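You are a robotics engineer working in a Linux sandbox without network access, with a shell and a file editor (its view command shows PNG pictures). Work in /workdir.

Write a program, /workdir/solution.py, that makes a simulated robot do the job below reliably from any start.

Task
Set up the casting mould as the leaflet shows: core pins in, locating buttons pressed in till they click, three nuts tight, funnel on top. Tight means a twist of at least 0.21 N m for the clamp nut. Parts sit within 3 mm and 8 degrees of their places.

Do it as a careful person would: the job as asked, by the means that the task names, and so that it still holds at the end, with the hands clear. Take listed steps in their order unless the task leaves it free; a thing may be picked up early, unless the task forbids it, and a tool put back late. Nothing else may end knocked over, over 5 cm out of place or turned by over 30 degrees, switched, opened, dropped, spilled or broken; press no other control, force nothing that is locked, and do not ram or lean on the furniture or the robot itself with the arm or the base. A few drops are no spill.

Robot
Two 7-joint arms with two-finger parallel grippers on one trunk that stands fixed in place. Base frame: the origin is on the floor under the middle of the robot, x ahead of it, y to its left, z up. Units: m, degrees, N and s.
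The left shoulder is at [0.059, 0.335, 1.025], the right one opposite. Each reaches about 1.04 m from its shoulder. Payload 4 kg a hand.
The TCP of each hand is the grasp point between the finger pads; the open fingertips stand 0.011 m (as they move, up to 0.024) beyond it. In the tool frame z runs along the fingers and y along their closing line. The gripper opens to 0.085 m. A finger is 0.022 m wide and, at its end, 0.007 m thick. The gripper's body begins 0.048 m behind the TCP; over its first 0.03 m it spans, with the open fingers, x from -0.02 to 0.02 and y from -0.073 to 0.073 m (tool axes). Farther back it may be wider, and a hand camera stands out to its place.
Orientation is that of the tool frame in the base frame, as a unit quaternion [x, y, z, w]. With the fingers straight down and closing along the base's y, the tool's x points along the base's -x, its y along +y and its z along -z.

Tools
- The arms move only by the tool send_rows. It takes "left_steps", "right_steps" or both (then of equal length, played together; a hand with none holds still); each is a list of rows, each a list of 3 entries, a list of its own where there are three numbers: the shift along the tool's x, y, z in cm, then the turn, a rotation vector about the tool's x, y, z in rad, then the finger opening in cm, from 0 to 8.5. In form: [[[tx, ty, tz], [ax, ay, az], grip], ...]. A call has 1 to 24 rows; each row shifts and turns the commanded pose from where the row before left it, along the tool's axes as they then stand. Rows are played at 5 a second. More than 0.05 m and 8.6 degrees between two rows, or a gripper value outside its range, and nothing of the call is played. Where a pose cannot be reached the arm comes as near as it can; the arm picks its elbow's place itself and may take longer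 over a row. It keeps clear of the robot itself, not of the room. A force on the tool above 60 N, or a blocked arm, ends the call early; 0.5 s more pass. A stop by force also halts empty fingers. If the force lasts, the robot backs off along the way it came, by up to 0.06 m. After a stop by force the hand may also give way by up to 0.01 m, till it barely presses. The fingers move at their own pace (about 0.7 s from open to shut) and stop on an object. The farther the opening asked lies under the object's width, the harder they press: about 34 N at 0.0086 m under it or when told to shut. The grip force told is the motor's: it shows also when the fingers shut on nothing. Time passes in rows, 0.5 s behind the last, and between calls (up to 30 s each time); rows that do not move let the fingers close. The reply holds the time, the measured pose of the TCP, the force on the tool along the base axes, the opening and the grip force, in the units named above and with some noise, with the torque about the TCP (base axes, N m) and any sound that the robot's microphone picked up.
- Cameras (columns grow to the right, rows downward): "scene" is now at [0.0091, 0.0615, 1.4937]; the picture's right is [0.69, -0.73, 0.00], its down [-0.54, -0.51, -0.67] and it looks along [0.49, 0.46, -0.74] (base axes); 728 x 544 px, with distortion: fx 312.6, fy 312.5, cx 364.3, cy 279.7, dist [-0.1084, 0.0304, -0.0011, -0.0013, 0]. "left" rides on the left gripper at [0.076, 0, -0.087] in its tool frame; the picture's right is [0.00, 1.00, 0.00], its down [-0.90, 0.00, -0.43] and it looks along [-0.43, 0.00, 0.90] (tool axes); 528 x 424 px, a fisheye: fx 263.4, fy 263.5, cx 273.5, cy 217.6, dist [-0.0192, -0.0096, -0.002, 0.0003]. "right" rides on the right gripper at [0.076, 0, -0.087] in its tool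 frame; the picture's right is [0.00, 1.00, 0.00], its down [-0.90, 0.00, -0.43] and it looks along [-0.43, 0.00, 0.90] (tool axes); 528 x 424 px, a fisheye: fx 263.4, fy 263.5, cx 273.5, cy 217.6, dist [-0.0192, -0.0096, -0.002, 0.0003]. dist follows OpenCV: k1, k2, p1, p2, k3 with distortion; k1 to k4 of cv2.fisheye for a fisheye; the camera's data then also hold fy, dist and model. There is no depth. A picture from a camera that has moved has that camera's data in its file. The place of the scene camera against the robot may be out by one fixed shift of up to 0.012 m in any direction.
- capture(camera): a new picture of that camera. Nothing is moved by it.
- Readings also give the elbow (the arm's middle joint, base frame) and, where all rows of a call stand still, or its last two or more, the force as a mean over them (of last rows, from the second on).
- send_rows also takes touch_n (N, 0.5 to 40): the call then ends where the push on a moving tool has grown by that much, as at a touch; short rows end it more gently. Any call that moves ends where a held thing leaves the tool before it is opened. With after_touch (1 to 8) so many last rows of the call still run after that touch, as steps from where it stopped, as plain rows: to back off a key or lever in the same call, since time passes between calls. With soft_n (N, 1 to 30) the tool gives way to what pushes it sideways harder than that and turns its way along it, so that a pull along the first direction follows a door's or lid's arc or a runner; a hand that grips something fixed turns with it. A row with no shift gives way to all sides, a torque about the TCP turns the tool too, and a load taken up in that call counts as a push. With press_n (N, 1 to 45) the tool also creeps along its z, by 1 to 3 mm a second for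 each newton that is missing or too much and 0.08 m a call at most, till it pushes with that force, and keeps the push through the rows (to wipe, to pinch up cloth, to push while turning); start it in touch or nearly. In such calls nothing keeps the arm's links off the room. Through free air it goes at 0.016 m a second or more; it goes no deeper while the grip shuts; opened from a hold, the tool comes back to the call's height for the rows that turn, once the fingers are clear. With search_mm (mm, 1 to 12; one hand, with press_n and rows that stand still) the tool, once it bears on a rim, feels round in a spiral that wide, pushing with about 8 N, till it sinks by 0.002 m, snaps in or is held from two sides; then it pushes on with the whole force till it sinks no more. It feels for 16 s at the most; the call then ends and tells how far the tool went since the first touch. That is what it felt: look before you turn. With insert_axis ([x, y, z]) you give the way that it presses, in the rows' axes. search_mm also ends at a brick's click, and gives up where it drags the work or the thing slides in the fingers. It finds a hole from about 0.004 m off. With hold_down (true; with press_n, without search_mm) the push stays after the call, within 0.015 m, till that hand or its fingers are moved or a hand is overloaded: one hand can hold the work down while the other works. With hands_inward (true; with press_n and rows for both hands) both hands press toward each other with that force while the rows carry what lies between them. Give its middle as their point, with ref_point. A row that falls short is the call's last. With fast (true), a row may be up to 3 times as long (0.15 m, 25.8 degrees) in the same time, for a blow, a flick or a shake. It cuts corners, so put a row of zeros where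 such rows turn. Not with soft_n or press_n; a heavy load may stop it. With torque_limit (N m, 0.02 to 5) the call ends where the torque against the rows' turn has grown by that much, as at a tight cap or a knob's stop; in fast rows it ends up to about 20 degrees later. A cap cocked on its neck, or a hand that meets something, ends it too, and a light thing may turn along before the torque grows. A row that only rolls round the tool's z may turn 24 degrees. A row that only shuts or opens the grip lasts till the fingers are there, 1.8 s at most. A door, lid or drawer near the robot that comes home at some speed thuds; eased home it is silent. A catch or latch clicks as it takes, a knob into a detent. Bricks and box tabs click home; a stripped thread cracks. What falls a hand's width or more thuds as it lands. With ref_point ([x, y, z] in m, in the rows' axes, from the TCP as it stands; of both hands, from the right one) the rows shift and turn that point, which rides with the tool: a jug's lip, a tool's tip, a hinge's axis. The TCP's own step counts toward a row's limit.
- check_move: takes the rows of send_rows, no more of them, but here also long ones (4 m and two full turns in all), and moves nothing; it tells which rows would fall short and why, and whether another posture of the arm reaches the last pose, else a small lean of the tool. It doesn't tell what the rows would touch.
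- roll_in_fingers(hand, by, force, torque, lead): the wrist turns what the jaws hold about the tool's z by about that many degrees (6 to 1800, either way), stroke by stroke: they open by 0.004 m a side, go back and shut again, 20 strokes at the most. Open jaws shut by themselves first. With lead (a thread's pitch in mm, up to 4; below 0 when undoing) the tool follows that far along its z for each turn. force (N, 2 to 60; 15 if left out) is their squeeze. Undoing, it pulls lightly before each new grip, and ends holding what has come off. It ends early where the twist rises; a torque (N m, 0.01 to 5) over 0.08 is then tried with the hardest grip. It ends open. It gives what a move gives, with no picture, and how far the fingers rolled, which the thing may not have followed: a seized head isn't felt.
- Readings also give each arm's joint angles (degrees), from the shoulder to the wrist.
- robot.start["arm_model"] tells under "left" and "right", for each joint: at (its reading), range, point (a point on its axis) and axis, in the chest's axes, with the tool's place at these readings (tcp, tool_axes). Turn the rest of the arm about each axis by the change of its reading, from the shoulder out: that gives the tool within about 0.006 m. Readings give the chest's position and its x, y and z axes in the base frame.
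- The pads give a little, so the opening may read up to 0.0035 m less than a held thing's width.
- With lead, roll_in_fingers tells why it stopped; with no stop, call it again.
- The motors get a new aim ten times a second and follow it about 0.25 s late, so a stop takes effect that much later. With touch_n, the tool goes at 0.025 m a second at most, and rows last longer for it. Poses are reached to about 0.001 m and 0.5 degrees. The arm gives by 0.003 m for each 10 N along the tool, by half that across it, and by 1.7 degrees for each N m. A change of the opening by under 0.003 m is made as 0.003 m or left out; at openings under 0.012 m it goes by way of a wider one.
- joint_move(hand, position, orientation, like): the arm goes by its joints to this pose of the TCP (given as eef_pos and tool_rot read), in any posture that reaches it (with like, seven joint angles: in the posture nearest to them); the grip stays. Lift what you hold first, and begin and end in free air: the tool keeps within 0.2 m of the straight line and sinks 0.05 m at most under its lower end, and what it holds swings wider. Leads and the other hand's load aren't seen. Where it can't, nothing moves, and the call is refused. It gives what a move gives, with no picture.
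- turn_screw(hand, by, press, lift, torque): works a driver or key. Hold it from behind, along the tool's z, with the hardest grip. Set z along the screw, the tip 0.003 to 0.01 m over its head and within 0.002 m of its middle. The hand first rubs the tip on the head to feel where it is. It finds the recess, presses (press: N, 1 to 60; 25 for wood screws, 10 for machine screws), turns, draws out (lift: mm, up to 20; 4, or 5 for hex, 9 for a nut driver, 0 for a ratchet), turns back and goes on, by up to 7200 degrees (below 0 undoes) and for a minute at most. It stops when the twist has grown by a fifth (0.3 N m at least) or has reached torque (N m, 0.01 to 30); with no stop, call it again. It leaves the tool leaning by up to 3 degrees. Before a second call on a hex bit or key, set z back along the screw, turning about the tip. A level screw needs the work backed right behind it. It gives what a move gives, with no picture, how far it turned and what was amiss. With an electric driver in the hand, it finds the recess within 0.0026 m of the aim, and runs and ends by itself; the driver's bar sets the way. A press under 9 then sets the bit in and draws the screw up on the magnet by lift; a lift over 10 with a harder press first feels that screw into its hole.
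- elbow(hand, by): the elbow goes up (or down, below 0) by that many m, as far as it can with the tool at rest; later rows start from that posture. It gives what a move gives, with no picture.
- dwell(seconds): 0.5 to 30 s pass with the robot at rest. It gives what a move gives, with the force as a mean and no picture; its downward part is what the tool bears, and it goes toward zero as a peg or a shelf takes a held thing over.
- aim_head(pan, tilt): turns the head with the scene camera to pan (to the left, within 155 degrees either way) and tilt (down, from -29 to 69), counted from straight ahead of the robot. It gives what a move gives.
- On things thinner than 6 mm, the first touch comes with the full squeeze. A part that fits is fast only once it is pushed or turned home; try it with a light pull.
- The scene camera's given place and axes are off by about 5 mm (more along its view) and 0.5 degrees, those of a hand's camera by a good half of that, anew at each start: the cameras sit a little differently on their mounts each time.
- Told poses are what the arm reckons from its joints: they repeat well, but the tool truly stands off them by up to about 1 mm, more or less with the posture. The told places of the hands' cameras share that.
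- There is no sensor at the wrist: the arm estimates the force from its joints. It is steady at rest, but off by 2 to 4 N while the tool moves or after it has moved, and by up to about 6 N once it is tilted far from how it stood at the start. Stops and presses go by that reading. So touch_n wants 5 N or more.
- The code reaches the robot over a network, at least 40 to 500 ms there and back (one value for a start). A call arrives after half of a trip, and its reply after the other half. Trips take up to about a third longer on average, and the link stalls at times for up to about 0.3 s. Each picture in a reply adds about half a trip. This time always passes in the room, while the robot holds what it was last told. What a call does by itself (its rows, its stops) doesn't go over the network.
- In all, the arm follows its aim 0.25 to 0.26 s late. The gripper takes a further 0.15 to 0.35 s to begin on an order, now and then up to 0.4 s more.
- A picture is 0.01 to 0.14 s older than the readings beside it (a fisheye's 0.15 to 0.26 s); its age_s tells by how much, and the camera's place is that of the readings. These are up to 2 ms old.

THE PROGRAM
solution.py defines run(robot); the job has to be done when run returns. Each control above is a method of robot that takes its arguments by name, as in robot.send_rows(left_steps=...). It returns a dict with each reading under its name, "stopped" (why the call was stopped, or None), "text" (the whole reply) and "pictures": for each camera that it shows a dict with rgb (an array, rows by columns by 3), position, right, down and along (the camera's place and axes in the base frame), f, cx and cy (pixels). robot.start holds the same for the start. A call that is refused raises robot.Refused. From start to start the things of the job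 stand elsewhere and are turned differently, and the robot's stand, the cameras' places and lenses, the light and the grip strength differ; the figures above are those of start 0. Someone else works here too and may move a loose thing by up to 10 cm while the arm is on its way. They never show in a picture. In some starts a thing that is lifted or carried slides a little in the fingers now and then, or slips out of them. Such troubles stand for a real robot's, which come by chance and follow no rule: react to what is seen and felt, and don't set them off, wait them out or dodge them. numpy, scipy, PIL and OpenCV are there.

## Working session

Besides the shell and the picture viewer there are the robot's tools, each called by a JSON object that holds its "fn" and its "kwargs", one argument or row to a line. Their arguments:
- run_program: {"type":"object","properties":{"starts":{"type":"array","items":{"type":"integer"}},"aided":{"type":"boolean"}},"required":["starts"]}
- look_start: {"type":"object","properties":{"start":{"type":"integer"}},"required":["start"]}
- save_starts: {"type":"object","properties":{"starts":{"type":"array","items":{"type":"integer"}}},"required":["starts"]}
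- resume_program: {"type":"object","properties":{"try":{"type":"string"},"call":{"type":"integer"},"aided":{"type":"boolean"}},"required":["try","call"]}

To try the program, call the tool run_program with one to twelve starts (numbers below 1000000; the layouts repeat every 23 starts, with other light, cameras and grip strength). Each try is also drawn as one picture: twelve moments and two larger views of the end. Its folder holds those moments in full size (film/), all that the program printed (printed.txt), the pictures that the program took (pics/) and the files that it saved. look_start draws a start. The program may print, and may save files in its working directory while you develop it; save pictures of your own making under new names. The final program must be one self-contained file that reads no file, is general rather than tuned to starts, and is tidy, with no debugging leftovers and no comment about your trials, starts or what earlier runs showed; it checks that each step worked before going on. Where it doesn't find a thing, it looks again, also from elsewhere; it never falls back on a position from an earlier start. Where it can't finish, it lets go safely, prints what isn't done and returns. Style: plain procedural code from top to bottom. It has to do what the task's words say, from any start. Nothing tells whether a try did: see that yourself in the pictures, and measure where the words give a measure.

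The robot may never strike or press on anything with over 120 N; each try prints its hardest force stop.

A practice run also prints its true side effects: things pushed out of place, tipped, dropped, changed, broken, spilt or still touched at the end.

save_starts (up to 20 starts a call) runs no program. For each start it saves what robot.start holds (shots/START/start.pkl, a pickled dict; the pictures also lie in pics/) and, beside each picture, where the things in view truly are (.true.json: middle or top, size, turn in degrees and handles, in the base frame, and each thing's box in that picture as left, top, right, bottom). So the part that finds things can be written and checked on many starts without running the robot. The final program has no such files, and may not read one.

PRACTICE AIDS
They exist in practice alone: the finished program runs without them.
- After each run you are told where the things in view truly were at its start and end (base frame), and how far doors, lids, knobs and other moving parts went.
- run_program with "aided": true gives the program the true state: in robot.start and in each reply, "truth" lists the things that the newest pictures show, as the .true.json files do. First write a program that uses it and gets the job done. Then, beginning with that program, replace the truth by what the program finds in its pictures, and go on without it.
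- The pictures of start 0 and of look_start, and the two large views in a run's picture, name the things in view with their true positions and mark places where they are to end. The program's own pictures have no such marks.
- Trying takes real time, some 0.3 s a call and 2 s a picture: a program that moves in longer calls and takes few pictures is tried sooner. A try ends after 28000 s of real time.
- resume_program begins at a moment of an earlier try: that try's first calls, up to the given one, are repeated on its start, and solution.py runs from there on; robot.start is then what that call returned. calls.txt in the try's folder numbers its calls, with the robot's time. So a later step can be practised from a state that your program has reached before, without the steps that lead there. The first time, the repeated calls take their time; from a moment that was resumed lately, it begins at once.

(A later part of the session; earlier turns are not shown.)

```bash
cd /workdir && ls && wc -l src/* && cat mk.sh devtail.py e20.py && cat src/10_base* src/20_arm* src/30_room*
```

```text
dev.py
devtail.py
e1.py
e10.py
e11.py
e12.py
e13.py
e14.py
e15.py
e16.py
e17.py
e18.py
e19.py
e2.py
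e20.py
e3.py
e4.py
e5.py
e6.py
e7.py
e8.py
e9.py
ed.py
geo.py
kin.py
lg.sh
mk.sh
mont.py
off.py
off2.py
p_.py
pics
rs.sh
runs
shots
solution.py
src
start0
t_a.py
t_b.py
t_c.py
t_cal.py
t_d.py
t_e.py
t_f.py
t_find.py
t_fit.py
t_g.py
t_h.py
t_i.py
t_ik.py
t_j.py
t_k.py
t_l.py
t_m.py
t_n.py
t_o.py
t_o2.py
t_p.py
t_plan.py
t_q.py
t_r.py
t_s.py
t_t.py
t_u.py
t_v.py
t_w.py
t_x.py
tab.py
v
   70 src/10_base.py
   43 src/20_arm.py
   99 src/30_room.py
  110 src/40_move.py
  171 src/50_camera.py
  133 src/60_shapes.py
  178 src/65_fit.py
  312 src/70_find.py
  193 src/75_look.py
  250 src/80_plan.py
  315 src/85_handle.py
  119 src/90_main.py
 1993 total
#!/bin/bash
cat src/*.py "$@" > solution.py

import pickle,time,os,traceback
PICS=[]; TAG=['']; CALLS=[0]
_call=call
def call(control,**a):
    CALLS[0]+=1
    r=_call(control,**a)
    if r.get('heard') or (r['stopped'] and 'as much as was asked' not in r['stopped'] and control!='roll_in_fingers'): print('   !',CALLS[0],control,r.get('heard'),r['stopped'])
    return r
def capture(hand):
    call("dwell", seconds=0.5); CALLS[0]+=1
    o=W.robot.capture(camera=hand); c=dict(o['pictures'][hand])
    a=W.arms[hand]
    fr=[f.name for f in traceback.extract_stack()[:-1]]
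    c.update(hand=hand,tag='/'.join(fr[-4:]),truth=o.get('truth'),tool=measured(hand),width=width(hand),q=W.now[hand+'_joint angles'],pose=where(hand),time=W.now['time'],fix=a.camera_fix.copy(),top=getattr(W,'top',None),
       held=a.held and (a.held.thing.kind,a.held.position,a.held.axes),things=[(t.kind,t.position.copy(),t.axes,t.seated) for t in W.things])
    c['rgb']=cv2.imencode('.png',c['rgb'])[1]
    PICS.append(c)
    return make_view(o["pictures"][hand], hand, measured(hand), width(hand))
def dump():
    pickle.dump(PICS,open('pics.pkl','wb')); open('log.txt','w').write('\n'.join(LOG)+'\n')
def save(name):
    call("dwell", seconds=0.5)
    d={k:v for k,v in vars(W).items() if k not in('robot','now','scanned')}; d['now']={k:v for k,v in W.now.items() if k!='pictures'}
    pickle.dump(d,open('state_%s.pkl'%name,'wb')); print('[saved %s at t=%.2f]'%(name,W.now['time']))
def restore(robot,path):
    vars(W).update(pickle.load(open(path,'rb'))); W.robot=robot; W.now.update(robot.start); W.scanned=[]; W.mould_known=getattr(W,'mould_known',True)
    for t in W.things+W.spares: t.shape=SHAPES[t.kind]; t.squash=0.0; t.handled=False
NAMES={'table':'mould table','lower':'lower mould half','upper':'upper mould half','plate':'clamp plate','funnel':'pouring funnel','nut':'clamp nut','pin':'core pin','button':'locating button','rack':'?'}
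np.set_printoptions(suppress=True,linewidth=200,precision=1)
def tr(t):
    T=[x for x in (PICS[-1]['truth'] or []) if x['name']==NAMES[t.kind]]
    if not T: return ''
    x=min(T,key=lambda x:gap(x['centre'],middle(t))); m=middle(t) if t.kind!='table' else t.position+0.037*UP
    return 'true-m %s yaw %s tilt %s'%((np.array(x['centre'])-m)*1000,x['yaw'],x['tilt'])
def extra():
    return [l for l in W.now['text'].split('\n') if not l.startswith(('left_','right_','time','chest','head','left joints','right joints','stopped in'))]
def note(what,a=None,b=None):
    n='  p%d %s'%(len(PICS)-1,what)
    if what in('hover','mould','sits','over','confirm','hand'):
        print(n,a.kind,'%.2f'%a.score,(middle(a)-middle(b))*1000,'turn',np.degrees(Rotation.from_matrix(a.axes@b.axes.T).as_rotvec()),tr(a) if what!='over' else '','sq%.1f w%.1f'%(a.squash*100,1000*width(PICS[-1]['hand'])) if what=='hand' else '')
    elif what=='eased': print(n,'%.1f w%.1f F%.1f'%(W.arms[a].opening*1000,width(a)*1000,W.now[a+'_grip_force']))
    elif what=='elbow': print(n,'q3 %.0f'%W.now[a+'_joint angles'][2],(measured(a)[0]-W.arms[a].command[0])*1000,extra() if VERB[0] else '','t=%.1f'%W.now['time'])
    elif what=='way':
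        if W.arms[a].held or VERB[0]: print(n,a[0],b and ' > '.join('%.0f %.0f %.0f y%.0f t%.0f'%tuple(p*[1e3,1e3,1e3,1,1]) for p in [where(a)]+b),'t=%.1f'%W.now['time'])
    elif what=='felt': print(n,'%.1f'%(a*1000))
    elif what=='slid': print(n,a.kind,'%.2f was %.2f'%(a.score,b.score),(middle(a)-middle(b))*1000,'turn',np.degrees(Rotation.from_matrix(a.axes@b.axes.T).as_rotvec()),tr(a),'sq%.1f'%(a.squash*100))
    elif what=='down': print(n,'%.1f'%(a*1000),[np.array(W.now[h+'_contact_force']) for h in HANDS if W.arms[h].held])
    elif what=='plan': print(n,a.kind,'%.2f'%a.score,middle(a)*1000,'L%.0f'%bearing(-a.axes[:,2])*int(lying(a)),b and (b.goal,b.grip.hand,[float(x) for x in b.grip.choice],b.yaw,'%.1f'%b.cost),tr(a),'t=%.0f'%W.now['time'])
    elif what=='roll': print(n,a['stopped'],a.get('fingers rolled'),extra())
_install=install
def install(kind,index):
    save('%s%d'%(kind,index)); return _install(kind,index)
_survey=survey
def survey():
    _survey(); print('top %.4f'%W.top,W.bench.half*1000,' '.join('%s%.2f'%(t.kind[:2],t.score) for t in W.things),'t=%.0f'%W.now['time'])
_run=run
def run(robot):
    try: _run(robot)
    except SystemError: pass
    finally: dump()
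_print=print; TROUBLES=[0]; VERB=[0]; LOG=[]
def print(*a):
    t=' '.join(map(str,a)); LOG.append(t)
    if VERB[0] or t[0] not in ' [t': _print(t[:200 if VERB[0] else 70])
_recover=recover
def recover():
    TROUBLES[0]+=1
    if TROUBLES[0]>MAXT[0]: raise SystemError('too many troubles')
    _recover()
MAXT=[4]

def run(robot):
    restore(robot,'/workdir/runs/035_start24/state_nut1.pkl'); VERB[0]=1; hand='right'
    try:
        print('q',W.now['right_joint angles'])
        for t in [t for t in those('nut') if not t.seated]:
            t=seek(t); m=plan(t,seat_of('nut',1)); pick(t,m.grip); print('q',W.now['right_joint angles']); set_down(hand,m.grip.pose)
    except Trouble as e: print(e)
    finally: dump()
"""Sets up the casting mould in the leaflet's order.

Lengths are in m and angles in degrees. A hand pose is [x, y, z, yaw, tilt]: the hand camera looks along
yaw, the fingers lean that way by tilt, and they always close along a level line.
"""
import heapq
from contextlib import suppress
from functools import lru_cache
from itertools import combinations, islice, product
from types import SimpleNamespace as Record

import cv2
import numpy as np
from scipy.spatial.transform import Rotation

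HANDS = ("left", "right")
UP = np.array([0.0, 0.0, 1.0])
WIDE = 0.085
STEPS = {"lower": 1, "pin": 3, "button": 3, "upper": 1, "plate": 1, "nut": 3, "funnel": 1}

W = Record()  # the robot, its latest readings and all that is known of the bench


class Trouble(Exception):
    """A step did not work; the caller looks again and retries."""


# ---------------------------------------------------------------- geometry

def wrap(angle, period=360.0):
    return (angle + period / 2) % period - period / 2


def heading(angle):
    a = np.radians(angle)
    return np.stack([np.cos(a), np.sin(a), np.zeros_like(a)], -1)


def bearing(v):
    return np.degrees(np.arctan2(v[1], v[0]))


def gap(a, b):
    return float(np.hypot(a[0] - b[0], a[1] - b[1]))


def unit(v):
    return v / (np.linalg.norm(v, axis=-1, keepdims=True) + 1e-12)


def turn_z(angle):
    c, s = np.cos(np.radians(angle)), np.sin(np.radians(angle))
    return np.array([[c, -s, 0], [s, c, 0], [0, 0, 1]])


def turn_y(angle):
    c, s = np.cos(np.radians(angle)), np.sin(np.radians(angle))
    return np.array([[c, 0, s], [0, 1, 0], [-s, 0, c]])


def turn_by(rotvec):
    return cv2.Rodrigues(np.array(rotvec, float))[0]


def tool_axes(pose):
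    return turn_z(pose[3]) @ turn_y(180 - pose[4])


def shifted(pose, by):
    return np.r_[pose[:3] + by, pose[3:]]


# ---------------------------------------------------------------- the arm's reach

def read_arm(hand):
    """Link lengths, shoulder and joint signs from the robot's own model."""
    model = W.robot.start["arm_model"][hand]
    points, axes = np.array(model["point"]), np.array(model["axis"])
    links = [UP, points[3] - points[1], points[5] - points[3], np.array(model["tcp"]) - points[5]]
    return Record(shoulder=np.r_[points[0, :2], points[1, 2]] + W.robot.start["chest position"],
                  lengths=[np.linalg.norm(link) for link in links[1:]],
                  signs=[np.sign(axes[2 * i] @ links[i]) for i in range(4)],
                  opening=WIDE, command=None, camera_fix=np.zeros(6), held=None)


def posture(hand, pose):
    """Joint angles, elbow and wrist with the elbow up, and how near the arm is to a limit (1 = at it)."""
    arm = W.arms[hand]
    upper, fore, tool = arm.lengths
    axes = tool_axes(pose)
    wrist = pose[:3] - tool * axes[:, 2]
    to_wrist = wrist - arm.shoulder
    span, level, swing = np.linalg.norm(to_wrist), np.hypot(*to_wrist[:2]), bearing(to_wrist)
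    bend = np.arccos(np.clip((span ** 2 - upper ** 2 - fore ** 2) / (2 * upper * fore), -1, 1))
    lean = np.arctan2(level, to_wrist[2]) - np.arctan2(fore * np.sin(bend), upper + fore * np.cos(bend))
    lean, bend = np.degrees([lean, bend])
    elbow = arm.shoulder + upper * turn_z(swing) @ turn_y(lean)[:, 2]
    m = turn_y(-lean - bend) @ turn_z(-swing) @ axes
    twist, nod = bearing(m[:, 2]), np.degrees(np.arccos(np.clip(m[2, 2], -1, 1)))
    roll = np.degrees(np.arctan2(-m[2, 1], m[2, 0]))
    s = arm.signs
    joints = np.array([s[0] * swing, lean, 0, bend, s[2] * twist, nod, s[3] * roll])
    strain = max(abs(span - 0.5) / 0.222, abs(nod - 66) / 47, abs(twist) / 115, abs(roll) / 164,
                 abs(swing) / 140, 0.19 / max(level, 0.01))
    return Record(joints=joints, elbow=elbow, wrist=wrist, strain=strain)


def unwound(hand, pose, roll=None):
    """The pose with its yaw in the full turn that has the wrist at about that roll, or well away from its stops."""
    if roll is None:
        roll = posture(hand, pose).joints[6]
    middle = bearing(pose[:3] - W.arms[hand].shoulder) + 180 - roll * W.arms[hand].signs[3]
    return np.r_[pose[:3], middle + wrap(pose[3] - middle), pose[4]]


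# ---------------------------------------------------------------- keeping clear of things

def tip_reach(opening):
    """How far the fingertips stand beyond the TCP; they swing forward as they shut."""
    return np.sqrt(0.0575 ** 2 - (opening / 2 - 0.0057) ** 2) - 0.0332


@lru_cache(maxsize=None)
def hand_balls(opening):
    """The hand as balls [x, y, z, radius] in the tool frame; the first 48 are the two pads."""
    half, tip = opening * 500, tip_reach(opening) * 1000
    outer = 63 - 8 * (1 - opening / WIDE)
    finger = [(x, half + 3.5, tip - 3.5 - 4.4 * k, 3.5) for x in (-7.8, 0, 7.8) for k in range(8)]
    links = [(x, half + 8.5, tip - 11 - 6 * k, 5) for x in (-3, 3) for k in range(6)]
    links += [(x, half + y, tip - z, 7) for x in (-6.5, 6.5) for y, z in ((8, 44), (16, 47), (25, 50))]
    for s in np.linspace(0.17, 1, 6):
        links.append((0, (half + 25) * (1 - s) + outer * s, (tip - 50) * (1 - s) - (70 + half * 0.45) * s, 9))
        links += [(x, (half + 7.5) * (1 - s) + 13 * s, (tip - 48) * (1 - s) - 78 * s, 7) for x in (-12.5, 12.5)]
    links += [(0, 20, -70, 20), (0, 40, -86, 16), (-38, 8, -96, 16), (-38, 8, -112, 16), (50, 26, -155, 25)]
    body = [(0, 0, -68, 20), (80, 0, -98, 20), (55, 0, -112, 12), (50, 0, -155, 25)]
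    body += [(x, y, -110, 14) for x, y, _ in 25 * heading(np.arange(0, 360, 45))]
    body += [(0, 0, -z, 41 if z < 200 else 49) for z in range(135, 320, 30)]
    mirror = np.array([1, -1, 1, 1])
    return np.vstack([finger, finger * mirror, links, links * mirror, body]) / 1000


def post(centre, radius, top):
    return [centre[0], centre[1], 0, 0, 0, radius, top]


def block(centre, yaw, half_length, half_width, top):
    return [centre[0], centre[1], yaw, half_length, half_width, 0, top]


def distances(points, solids):
    """Distance from each point to the nearest of the upright solids made by post() and block()."""
    solids = np.asarray(solids)
    dx, dy = points[:, :1] - solids[:, 0], points[:, 1:2] - solids[:, 1]
    c, s = np.cos(np.radians(solids[:, 2])), np.sin(np.radians(solids[:, 2]))
    u, v = np.abs(dx * c + dy * s) - solids[:, 3], np.abs(dy * c - dx * s) - solids[:, 4]
    side = np.hypot(np.maximum(u, 0), np.maximum(v, 0)) + np.minimum(np.maximum(u, v), 0) - solids[:, 5]
    above = points[:, 2:] - solids[:, 6]
    return (np.hypot(np.maximum(side, 0), np.maximum(above, 0)) + np.minimum(np.maximum(side, above), 0)).min(1)


def clearance(hand, pose, balls, solids):
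    """Least distance of hand, load and forearm from the solids; -1 if the pose is out of reach."""
    arm = posture(hand, pose)
    if arm.strain > 1:
        return -1.0
    forearm = np.linspace(arm.wrist, arm.elbow, 5)
    points = np.vstack([balls[:, :3] @ tool_axes(pose).T + pose[:3], forearm])
    return float((distances(points, solids) - np.r_[balls[:, 3], [0.06] * 5]).min())


def effort(a, b):
    return np.linalg.norm(a[:3] - b[:3]) + 0.0012 * abs(a[3] - b[3]) + 0.002 * abs(a[4] - b[4])


def find_way(hand, start, goal, balls, solids, margin=0.012):
    """The shortest chain of straight moves that stays in reach and clear, or None. A load is kept low and over the bench."""
    shoulder = W.arms[hand].shoulder
    nodes = [start, goal]
    tilts = {start[4], goal[4]} | (set() if W.arms[hand].held else {0.0})
    for end in (start, goal):
        inward = heading(bearing(shoulder - end[:3]))
        for lift in (0.0, 0.03, 0.07, 0.12, 0.2, 0.3):
            for pull in (-0.1, 0.0, 0.04, 0.1, 0.22):
                nodes += [np.r_[end[:3] + lift * UP + pull * inward, end[3], tilt] for tilt in tilts]
    nodes = nodes[:2] + [n for n in nodes[2:] if clearance(hand, n, balls, solids) > margin]
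    tolls = [0.03 + (2 * max(n[2] - start[2], 0) + 0.3 * ~on_bench(n[:3], 0.06) if W.arms[hand].held else 0) for n in nodes]
    ends = [(end, clearance(hand, end, balls, solids)) for end in (start, goal)]

    def free(a, b):
        count = int(effort(a, b) / 0.012) + 2
        for s in sorted(np.linspace(0, 1, count + 1)[1:-1], key=lambda s: abs(s - 0.5)):
            pose = a + s * (b - a)
            need = min([margin] + [room - 0.001 + 0.15 * effort(np.r_[pose[:2], end[2], pose[3:]], end) for end, room in ends])
            if clearance(hand, pose, balls, solids) < need:
                return False
        return True

    ways, offers = {}, [(0.0, 0.0, 0, [])]
    for _ in range(1500):
        if not offers:
            break
        _, cost, i, before = heapq.heappop(offers)
        if i in ways or (before and not free(nodes[before[-1]], nodes[i])):
            continue
        ways[i] = before + [i]
        if i == 1:
            return [nodes[k] for k in ways[i][1:]]
        for k, node in enumerate(nodes):
            if k not in ways:
                total = cost + effort(nodes[i], node) + tolls[k]
                heapq.heappush(offers, (total + 1.3 * effort(node, goal), total, k, ways[i]))
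    return None
```

```bash
cd /workdir && cat src/40_move* src/50_camera* src/60_shapes*
```

```text
# ---------------------------------------------------------------- moving

def call(control, **arguments):
    try:
        reply = getattr(W.robot, control)(**arguments)
    except W.robot.Refused as refusal:
        raise Trouble("%s was refused: %s" % (control, refusal))
    W.now.update(reply)
    W.sounds += str(reply.get("heard", ""))
    return reply


def measured(hand):
    return np.array(W.now[hand + "_eef_pos"]), Rotation.from_quat(W.now[hand + "_tool_rot"]).as_matrix()


def width(hand):
    return W.now[hand + "_gripper_width"]


def where(hand):
    position, axes = measured(hand)
    yaw = bearing(axes[:, 1]) - 90
    tilt = np.degrees(np.arctan2(axes[:, 2] @ heading(yaw), -axes[2, 2]))
    return unwound(hand, np.r_[position, yaw, tilt], W.now[hand + "_joint angles"][6])


def rows_through(hand, poses, pace):
    """Rows that lead from the pose last commanded through the poses, pace metres a row at most."""
    position, axes = W.arms[hand].command
    last, rows = np.r_[position, where(hand)[3:]], []
    for pose in poses:
        step = pose - last
        count = int(max(np.linalg.norm(step[:3]) / pace, np.hypot(*step[3:]) / min(8.0, 330 * pace))) + 1
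        for k in range(1, count + 1):
            then = last + step * k / count
            turn = Rotation.from_matrix(axes.T @ tool_axes(then)).as_rotvec()
            rows.append([(100 * axes.T @ (then[:3] - position)).tolist(), turn.tolist(), 100 * W.arms[hand].opening])
            position, axes = then[:3], tool_axes(then)
        last = pose
    return rows


def follow(hand, poses, pace=0.04, **options):
    """Moves in straight lines through the poses. Tells why the move was stopped, if it was."""
    arm = W.arms[hand]
    rows = rows_through(hand, poses, pace) + [[[0, 0, 0], [0, 0, 0], 100 * arm.opening]] * 2
    stopped = None
    for first in range(0, len(rows), 24):
        stopped = call("send_rows", **{hand + "_steps": rows[first:first + 24]}, **options)["stopped"]
        if stopped:
            break
    arm.command = (poses[-1][:3], tool_axes(poses[-1]))
    position, axes = measured(hand)
    if stopped or np.linalg.norm(position - arm.command[0]) > 0.003 or np.abs(axes - arm.command[1]).max() > 0.03:
        arm.command = (position, axes)
    if arm.held and not arm.opening and (width(hand) < 0.005 or "left the tool" in str(stopped)):
        raise Trouble("the %s slipped out of the fingers" % drop(hand).kind)
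    return stopped


def drop(hand):
    """Lists the part that has left the fingers as lying somewhere under them."""
    arm = W.arms[hand]
    position, axes = measured(hand)
    thing = part(arm.held.thing.kind, np.r_[(position + axes @ arm.held.position)[:2], W.top])
    arm.held, thing.astray = None, True
    W.things.append(thing)
    return thing


def settle(hand, pose):
    """Goes to the pose and trims away what the joints' friction leaves."""
    arm = W.arms[hand]
    follow(hand, [pose], pace=0.02)
    for _ in range(4):
        position, axes = measured(hand)
        off, askew = position - pose[:3], Rotation.from_matrix(axes @ tool_axes(pose).T).as_rotvec()
        if np.linalg.norm(off) < 0.0006 and np.linalg.norm(askew) < 0.004:
            break
        arm.command = (arm.command[0] + 0.6 * off, turn_by(0.6 * askew) @ arm.command[1])
        follow(hand, [pose])


def set_opening(hand, opening):
    W.arms[hand].opening = opening
    call("send_rows", **{hand + "_steps": [[[0, 0, 0], [0, 0, 0], 100 * opening]]})


def swing_to(hand, pose):
    """Moves by the joints, into the elbow-up posture that the plans assume."""
    call("joint_move", hand=hand, position=pose[:3].tolist(), like=posture(hand, pose).joints.tolist(),
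         orientation=Rotation.from_matrix(tool_axes(pose)).as_quat().tolist())
    W.arms[hand].command = measured(hand)


def lift_elbow(hand):
    """Brings the elbow back up to where the plans assume it, if it has swung aside."""
    if np.linalg.norm(W.now[hand + "_elbow"] - posture(hand, where(hand)).elbow) > 0.06:
        with suppress(Trouble):
            call("elbow", hand=hand, by=0.3)
            note("elbow", hand)


def rest_pose(hand):
    side = 1 if hand == "left" else -1
    place = W.arms[hand].shoulder + 0.36 * heading(40 * side) + 0.2 * UP
    return unwound(hand, np.r_[place, -10 * side, 0])


# ---------------------------------------------------------------- cameras

def make_view(picture, hand=None, tool=None, opening=WIDE):
    """A picture with its lens and place; the pixels that the hand or the lens' rim hide are marked."""
    view = Record(hand=hand, lens=picture, rgb=picture["rgb"].astype(np.float32), channels={}, tool=tool,
                  told=(np.array(picture["position"], float),
                        np.array([picture["right"], picture["down"], picture["along"]], float).T))
    usable = np.ones(view.rgb.shape[:2], np.uint8)
    if hand:
        rows, columns = np.indices(usable.shape)
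        usable[np.hypot(columns - columns.mean(), rows - rows.mean()) > 0.5 * usable.shape[1]] = 0
        balls = hand_balls(opening)
        balls = balls[balls[:, 2] > -0.09]
        centres = balls[:, :3] @ tool[1].T + tool[0]
        sizes = 1.1 * picture["f"] * balls[:, 3] / np.linalg.norm(centres - eye(view)[0], axis=1)
        for pixel, size in zip(project(view, centres), sizes):
            cv2.circle(usable, (round(pixel[0]), round(pixel[1])), round(size) + 3, 0, -1)
    usable[:2] = usable[-2:] = usable[:, :2] = usable[:, -2:] = 0
    view.usable = usable
    return view


def capture(hand):
    """A picture from a hand's camera, once the arm has come to rest."""
    call("dwell", seconds=0.5)
    return make_view(W.robot.capture(camera=hand)["pictures"][hand], hand, measured(hand), width(hand))


def eye(view, fix=None):
    """Place and axes of the camera, with the error of its mount taken out."""
    position, axes = view.told
    if fix is None and view.hand:
        fix = W.arms[view.hand].camera_fix
    return view.told if fix is None else (position + axes @ fix[:3], axes @ turn_by(fix[3:6]))


def lens_radius(lens, angle):
    """Distance from the picture's middle, in focal lengths, of a ray at this angle to the axis."""
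    k = lens["dist"]
    if lens["model"] == "fisheye":
        return angle * np.polyval([k[3], k[2], k[1], k[0], 1], angle ** 2)
    slope = np.tan(np.minimum(angle, 1.3))
    return slope * np.polyval([k[4], k[1], k[0], 1], slope ** 2)


def project(view, points):
    position, axes = eye(view)
    local = (points - position) @ axes
    aside = np.hypot(local[..., 0], local[..., 1]) + 1e-12
    lens = view.lens
    scale = lens_radius(lens, np.minimum(np.arctan2(aside, local[..., 2]), 1.5)) / aside
    return local[..., :2] * scale[..., None] * [lens["f"], lens["fy"]] + [lens["cx"], lens["cy"]]


def on_level(view, pixels, z, fix=None):
    """Where the rays through the pixels meet the level plane at height z."""
    lens = view.lens
    flat = (pixels - np.array([lens["cx"], lens["cy"]])) / [lens["f"], lens["fy"]]
    angles = np.linspace(0, 1.25, 500)
    angle = np.interp(np.linalg.norm(flat, axis=-1), lens_radius(lens, angles), angles)[..., None]
    position, axes = eye(view, fix)
    ray = np.concatenate([unit(flat) * np.sin(angle), np.cos(angle)], -1) @ axes.T
    return position + ray * ((z - position[2]) / np.minimum(ray[..., 2:], -1e-3))


def sample(image, pixels, method=cv2.INTER_LINEAR):
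    return cv2.remap(image, pixels.astype(np.float32), None, method)


def level_grid(centre, z, half, step):
    offsets = np.arange(-half, half, step)
    x, y = np.meshgrid(centre[0] + offsets, centre[1] + offsets)
    return np.stack([x, y, np.full_like(x, z)], -1)


def from_above(view, grid):
    """The picture laid onto a level grid, and which of its cells the picture shows."""
    pixels = project(view, grid)
    return sample(view.rgb, pixels, cv2.INTER_CUBIC), sample(view.usable, pixels, cv2.INTER_NEAREST) > 0


def blur(image, sigma):
    return cv2.GaussianBlur(np.asarray(image, np.float32), (0, 0), sigma)


def balance(view):
    """Scales the colours so that the grey bench top reads 1 in each."""
    colours, shown = from_above(view, level_grid(W.middle, W.top, 0.25, 0.005))
    colours = colours[shown] if shown.sum() > 200 else view.rgb[view.usable > 0]
    greyish = colours[np.ptp(colours, axis=1) < 0.3 * colours.max(1)]
    typical = np.median(greyish.mean(1))
    view.rgb = view.rgb / np.median(greyish[np.abs(greyish.mean(1) - typical) < 0.3 * typical], axis=0)
    view.rgb, view.channels = view.rgb.astype(np.float32), {}
    return view


def grain(view, grid, step):
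    """The bench's fine pattern as seen from above, and where there is nothing but that pattern."""
    colours, shown = from_above(view, grid)
    light = np.log(np.maximum(colours.mean(2), 0.05))
    pattern = blur(light, 0.0008 / step) - blur(light, 0.004 / step)
    smooth = blur(colours, 0.002 / step)
    plain = shown & (np.abs(pattern) < 0.2) & (np.ptp(smooth, axis=2) < 0.17 * smooth.mean(2))
    plain &= (smooth.mean(2) > 0.55) & (smooth.mean(2) < 1.35)
    size = int(0.008 / step) | 1
    return pattern, cv2.erode(plain.astype(np.uint8), np.ones((size, size))) > 0


def match_grain(views, step, reach):
    """For pairs of views, each view's number with the pixels at which it shows the same bench spots as the other."""
    grid = level_grid(W.middle, W.top, 0.42, step)
    grains = [grain(view, grid, step) for view in views]
    half, slack, matches = 14, int(reach / step) + 1, []
    spots = range(half + slack, len(grid) - half - slack, 2 * half - 6)
    for i, j in combinations(range(len(views)), 2):
        (first, first_plain), (second, second_plain) = grains[i], grains[j]
        pairs = []
        for row, column in product(spots, spots):
            patch = np.s_[row - half:row + half + 1, column - half:column + half + 1]
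            if not (first_plain[patch].all() and second_plain[patch].mean() > 0.9):
                continue
            around = second[row - half - slack:row + half + slack + 1, column - half - slack:column + half + slack + 1]
            likeness = cv2.matchTemplate(around, first[patch], cv2.TM_CCOEFF_NORMED)
            _, best, _, (x, y) = cv2.minMaxLoc(likeness)
            if best > 0.5 and 0 < x < 2 * slack and 0 < y < 2 * slack:
                shift = [x + peak(*likeness[y, x - 1:x + 2]) - slack, y + peak(*likeness[y - 1:y + 2, x]) - slack, 0]
                pairs.append([grid[row, column], grid[row, column] + step * np.array(shift)])
        if pairs:
            pairs = np.array(pairs)
            matches.append([(i, project(views[i], pairs[:, 0])), (j, project(views[j], pairs[:, 1]))])
    return matches


def peak(before, at, after):
    """Offset of a parabola's top from the middle of three samples."""
    return np.clip(0.5 * (before - after) / np.minimum(before - 2 * at + after, -1e-9), -1, 1)


def calibrate(views, step, reach, height_doubt=0.005):
    """Finds the bench's height and the cameras' mounting errors that make the views agree on the grain.

    The unknowns are the height, six for each camera's mount, and six for the small error of each view's pose.
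    """
    rows, misses = [], []
    for pair in match_grain(views, step, reach):
        row, miss = np.zeros((pair[0][1].size, 13 + 6 * len(views))), 0
        for sign, (k, pixels) in zip((1, -1), pair):
            view, fix = views[k], W.arms[views[k].hand].camera_fix
            spots = [on_level(view, pixels, W.top + d[0], fix + d[1:])[:, :2].ravel() for d in 1e-5 * np.eye(8, 7)]
            slopes = sign * (np.array(spots[:7]) - spots[7]).T / 1e-5
            row[:, 0] += slopes[:, 0]
            for first in (1 + 6 * HANDS.index(view.hand), 13 + 6 * k):
                row[:, first:first + 6] += slopes[:, 1:]
            miss -= sign * spots[7]
        rows.append(row)
        misses.append(miss)
    if sum(map(len, misses)) < 50:
        raise Trouble("too little of the bench top is seen to set the cameras by")
    rows, misses = np.vstack(rows), np.concatenate(misses)
    spread = np.r_[height_doubt, np.tile(np.repeat([0.002, 0.004], 3), 2), np.tile(np.repeat([0.0004, 0.0008], 3), len(views))]
    so_far = np.r_[0, W.arms["left"].camera_fix, W.arms["right"].camera_fix, np.zeros(6 * len(views))]
    change = np.zeros(len(spread))
    for scale in np.geomspace(reach, 0.25 * step, 8):
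        trust = 1 / (scale ** 2 + (misses - rows @ change) ** 2)
        change = np.linalg.solve(rows.T @ (rows * trust[:, None]) + np.diag(spread ** -2),
                                 rows.T @ (trust * misses) - so_far * spread ** -2)
    W.top += change[0]
    W.arms["left"].camera_fix += change[1:7]
    W.arms["right"].camera_fix += change[7:13]


# ---------------------------------------------------------------- the parts' shapes

STUD_CIRCLE, BUTTON_CIRCLE, PIN_CIRCLE = 0.064, 0.039, 0.0358
TABLE_TOP, STUD_TOP, HALF, PLATE, RACK_TOP = 0.014, 0.074, 0.016, 0.008, 0.016
SUNK = {"pin": 0.009, "button": 0.007, "funnel": 0.014}  # how deep a part sits in its hole
LEAFLET_WIDTH, LEAFLET_HEIGHT, LEAFLET_DEPTH = 0.42, 0.265, 0.134
THIRDS = np.array([0.0, 120.0, 240.0])
RACK_HOLES = np.array([[x, y, RACK_TOP] for y in (-0.021, 0.021) for x in (-0.045, 0, 0.045)])


def wall(centre, radius, low, high, hole=False, sign=1, arc=(0, 360)):
    """Points along an upright round wall: rows of x, y, low, high, outward x and y, sign of the contrast."""
    count = max(10, int(np.radians(arc[1] - arc[0]) * radius / 0.004))
    out = heading(arc[0] + (np.arange(count) + 0.5) * (arc[1] - arc[0]) / count)[:, :2]
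    return np.c_[centre[:2] + radius * out, np.tile([low, high], (count, 1)), -out if hole else out, [sign] * count]


def straight_wall(start, end, low, high):
    """Like wall(), for a flat face that has the part on its left."""
    count = int(gap(start, end) / 0.004)
    out = unit(np.array([end[1] - start[1], start[0] - end[0]]))
    return np.c_[np.linspace(start[:2], end[:2], count), np.tile([low, high, *out, 1], (count, 1))]


def holes(circle, first, radius, z, sign=1):
    return [wall(circle * heading(a), radius, z, z, True, sign) for a in first + THIRDS]


def lathe(*profile, at=(0, 0, 0)):
    """A convex turned piece from (radius, height) pairs in mm, from the bottom up."""
    profile = [(0, profile[0][1]), *profile, (0, profile[-1][1])]
    return Record(at=np.array(at, float), profile=np.array(profile) / 1000)


def shape(channel, radius, height, walls=(), pieces=(), sign=1, contrast=0.1, period=120):
    return Record(channel=channel, radius=radius, height=height, pieces=pieces, sign=sign, contrast=contrast,
                  period=period, walls=np.vstack(walls) if walls else np.zeros((0, 7)))


def plate_walls():
    walls = [wall(0 * UP, 0.0182, 0, PLATE, True)]
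    for a in THIRDS:
        along, across = heading(a), 0.011 * heading(a + 90)
        walls += [wall(STUD_CIRCLE * along, 0.011, 0, PLATE, arc=(a - 90, a + 90)),
                  wall(STUD_CIRCLE * along, 0.0045, PLATE, PLATE, True),
                  wall(0 * UP, 0.031, 0, PLATE, arc=(a + 28, a + 92)),
                  straight_wall(0.033 * along - across, STUD_CIRCLE * along - across, 0, PLATE),
                  straight_wall(STUD_CIRCLE * along + across, 0.033 * along + across, 0, PLATE)]
    return walls


def rack_walls():
    corners = np.array([[1, 1], [-1, 1], [-1, -1], [1, -1], [1, 1]]) * [0.066, 0.036]
    return ([straight_wall(a, b, 0, RACK_TOP) for a, b in zip(corners, corners[1:])]
            + [wall(hole, 0.0047, RACK_TOP, RACK_TOP, True) for hole in RACK_HOLES])


def studs(lowest):
    return [lathe((4, 1000 * lowest), (4, 70), (3, 74), at=STUD_CIRCLE * heading(a)) for a in THIRDS]


SHAPES = {
    "table": shape("light", 0.08, TABLE_TOP, [wall(0 * UP, 0.08, TABLE_TOP, TABLE_TOP, sign=0)], studs(0.016),
                   sign=0, contrast=0.05),
    "lower": shape("red", 0.075, HALF, [wall(0 * UP, 0.075, 0, HALF), wall(0 * UP, 0.0175, HALF, HALF, True),
                                        *holes(STUD_CIRCLE, 0, 0.0045, HALF), *holes(BUTTON_CIRCLE, 0, 0.0045, HALF),
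                                        *holes(PIN_CIRCLE, 60, 0.0045, HALF)]),
    "upper": shape("dark", 0.075, HALF, [wall(0 * UP, 0.075, 0, HALF), wall(0 * UP, 0.0175, HALF, HALF, True, -1),
                                         *holes(STUD_CIRCLE, 0, 0.0045, HALF, -1),
                                         *holes(BUTTON_CIRCLE, 0, 0.0072, HALF, -1),
                                         *holes(PIN_CIRCLE, 60, 0.0072, HALF, -1)]),
    "plate": shape("blue", 0.075, PLATE, plate_walls()),
    "rack": shape("red", 0.077, RACK_TOP, rack_walls(), contrast=0.05, period=180),
    "funnel": shape("sharp", 0.027, 0.046, [wall(0 * UP, 0.0235, 0.046, 0.046, sign=0)],
                    [lathe((15, 0), (17, 3), (17, 14)), lathe((22, 14), (27, 22), (27, 46))], sign=0, contrast=0.03, period=0),
    "nut": shape("yellow", 0.015, 0.014, [wall(0 * UP, 0.0035, 0.014, 0.014, True)],
                 [lathe((8, 0), (8, 5.5)), lathe((14.2, 5.5), (14.8, 6.1), (14.8, 13.4), (14.2, 14))], period=0),
    "pin": shape("yellow", 0.0065, 0.024, period=0,
                 pieces=[lathe((2.4, 0), (3.7, 2), (3.7, 8.5)), lathe((5, 8.5), (6, 9.3), (6, 18.5), (4.3, 23.8))]),
    "button": shape("sharp", 0.0065, 0.0196, sign=0, contrast=0.02, period=0,
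                    pieces=[lathe((2.4, 0), (4.3, 2), (4.3, 7.1)), lathe((6.5, 7.1), (6.5, 16), (4, 19.6))]),
}


def part(kind, position, axes=None):
    """A part's origin is the middle of its underside, and its z points up when it stands as in the mould."""
    return Record(kind=kind, shape=SHAPES[kind], position=np.array(position, float), axes=np.eye(3) if axes is None else axes,
                  score=0.0, squash=0.0, seated=kind == "table", astray=False, handled=False, failures=0)


def middle(thing):
    return thing.position + thing.axes[:, 2] * thing.shape.height / 2


def yaw_of(thing):
    return bearing(thing.axes[:, 0])


def lying(thing):
    return abs(thing.axes[2, 2]) < 0.7


def small(thing):
    return thing.shape.radius < 0.01


def ring(thing):
    """Whether the part is one of the three that go over the studs."""
    return thing.kind in ("lower", "upper", "plate")


def rubber(thing):
    return thing.kind in ("lower", "upper")


def those(kind):
    return [thing for thing in W.things if thing.kind == kind]


def the(kind):
    if not those(kind):
        raise Trouble("the %s is not found" % kind)
    return those(kind)[0]


def others(*skip):
    return [thing for thing in W.things if not any(thing is other for other in skip)]


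def mould():
    return [thing for thing in W.things if thing.seated]
```

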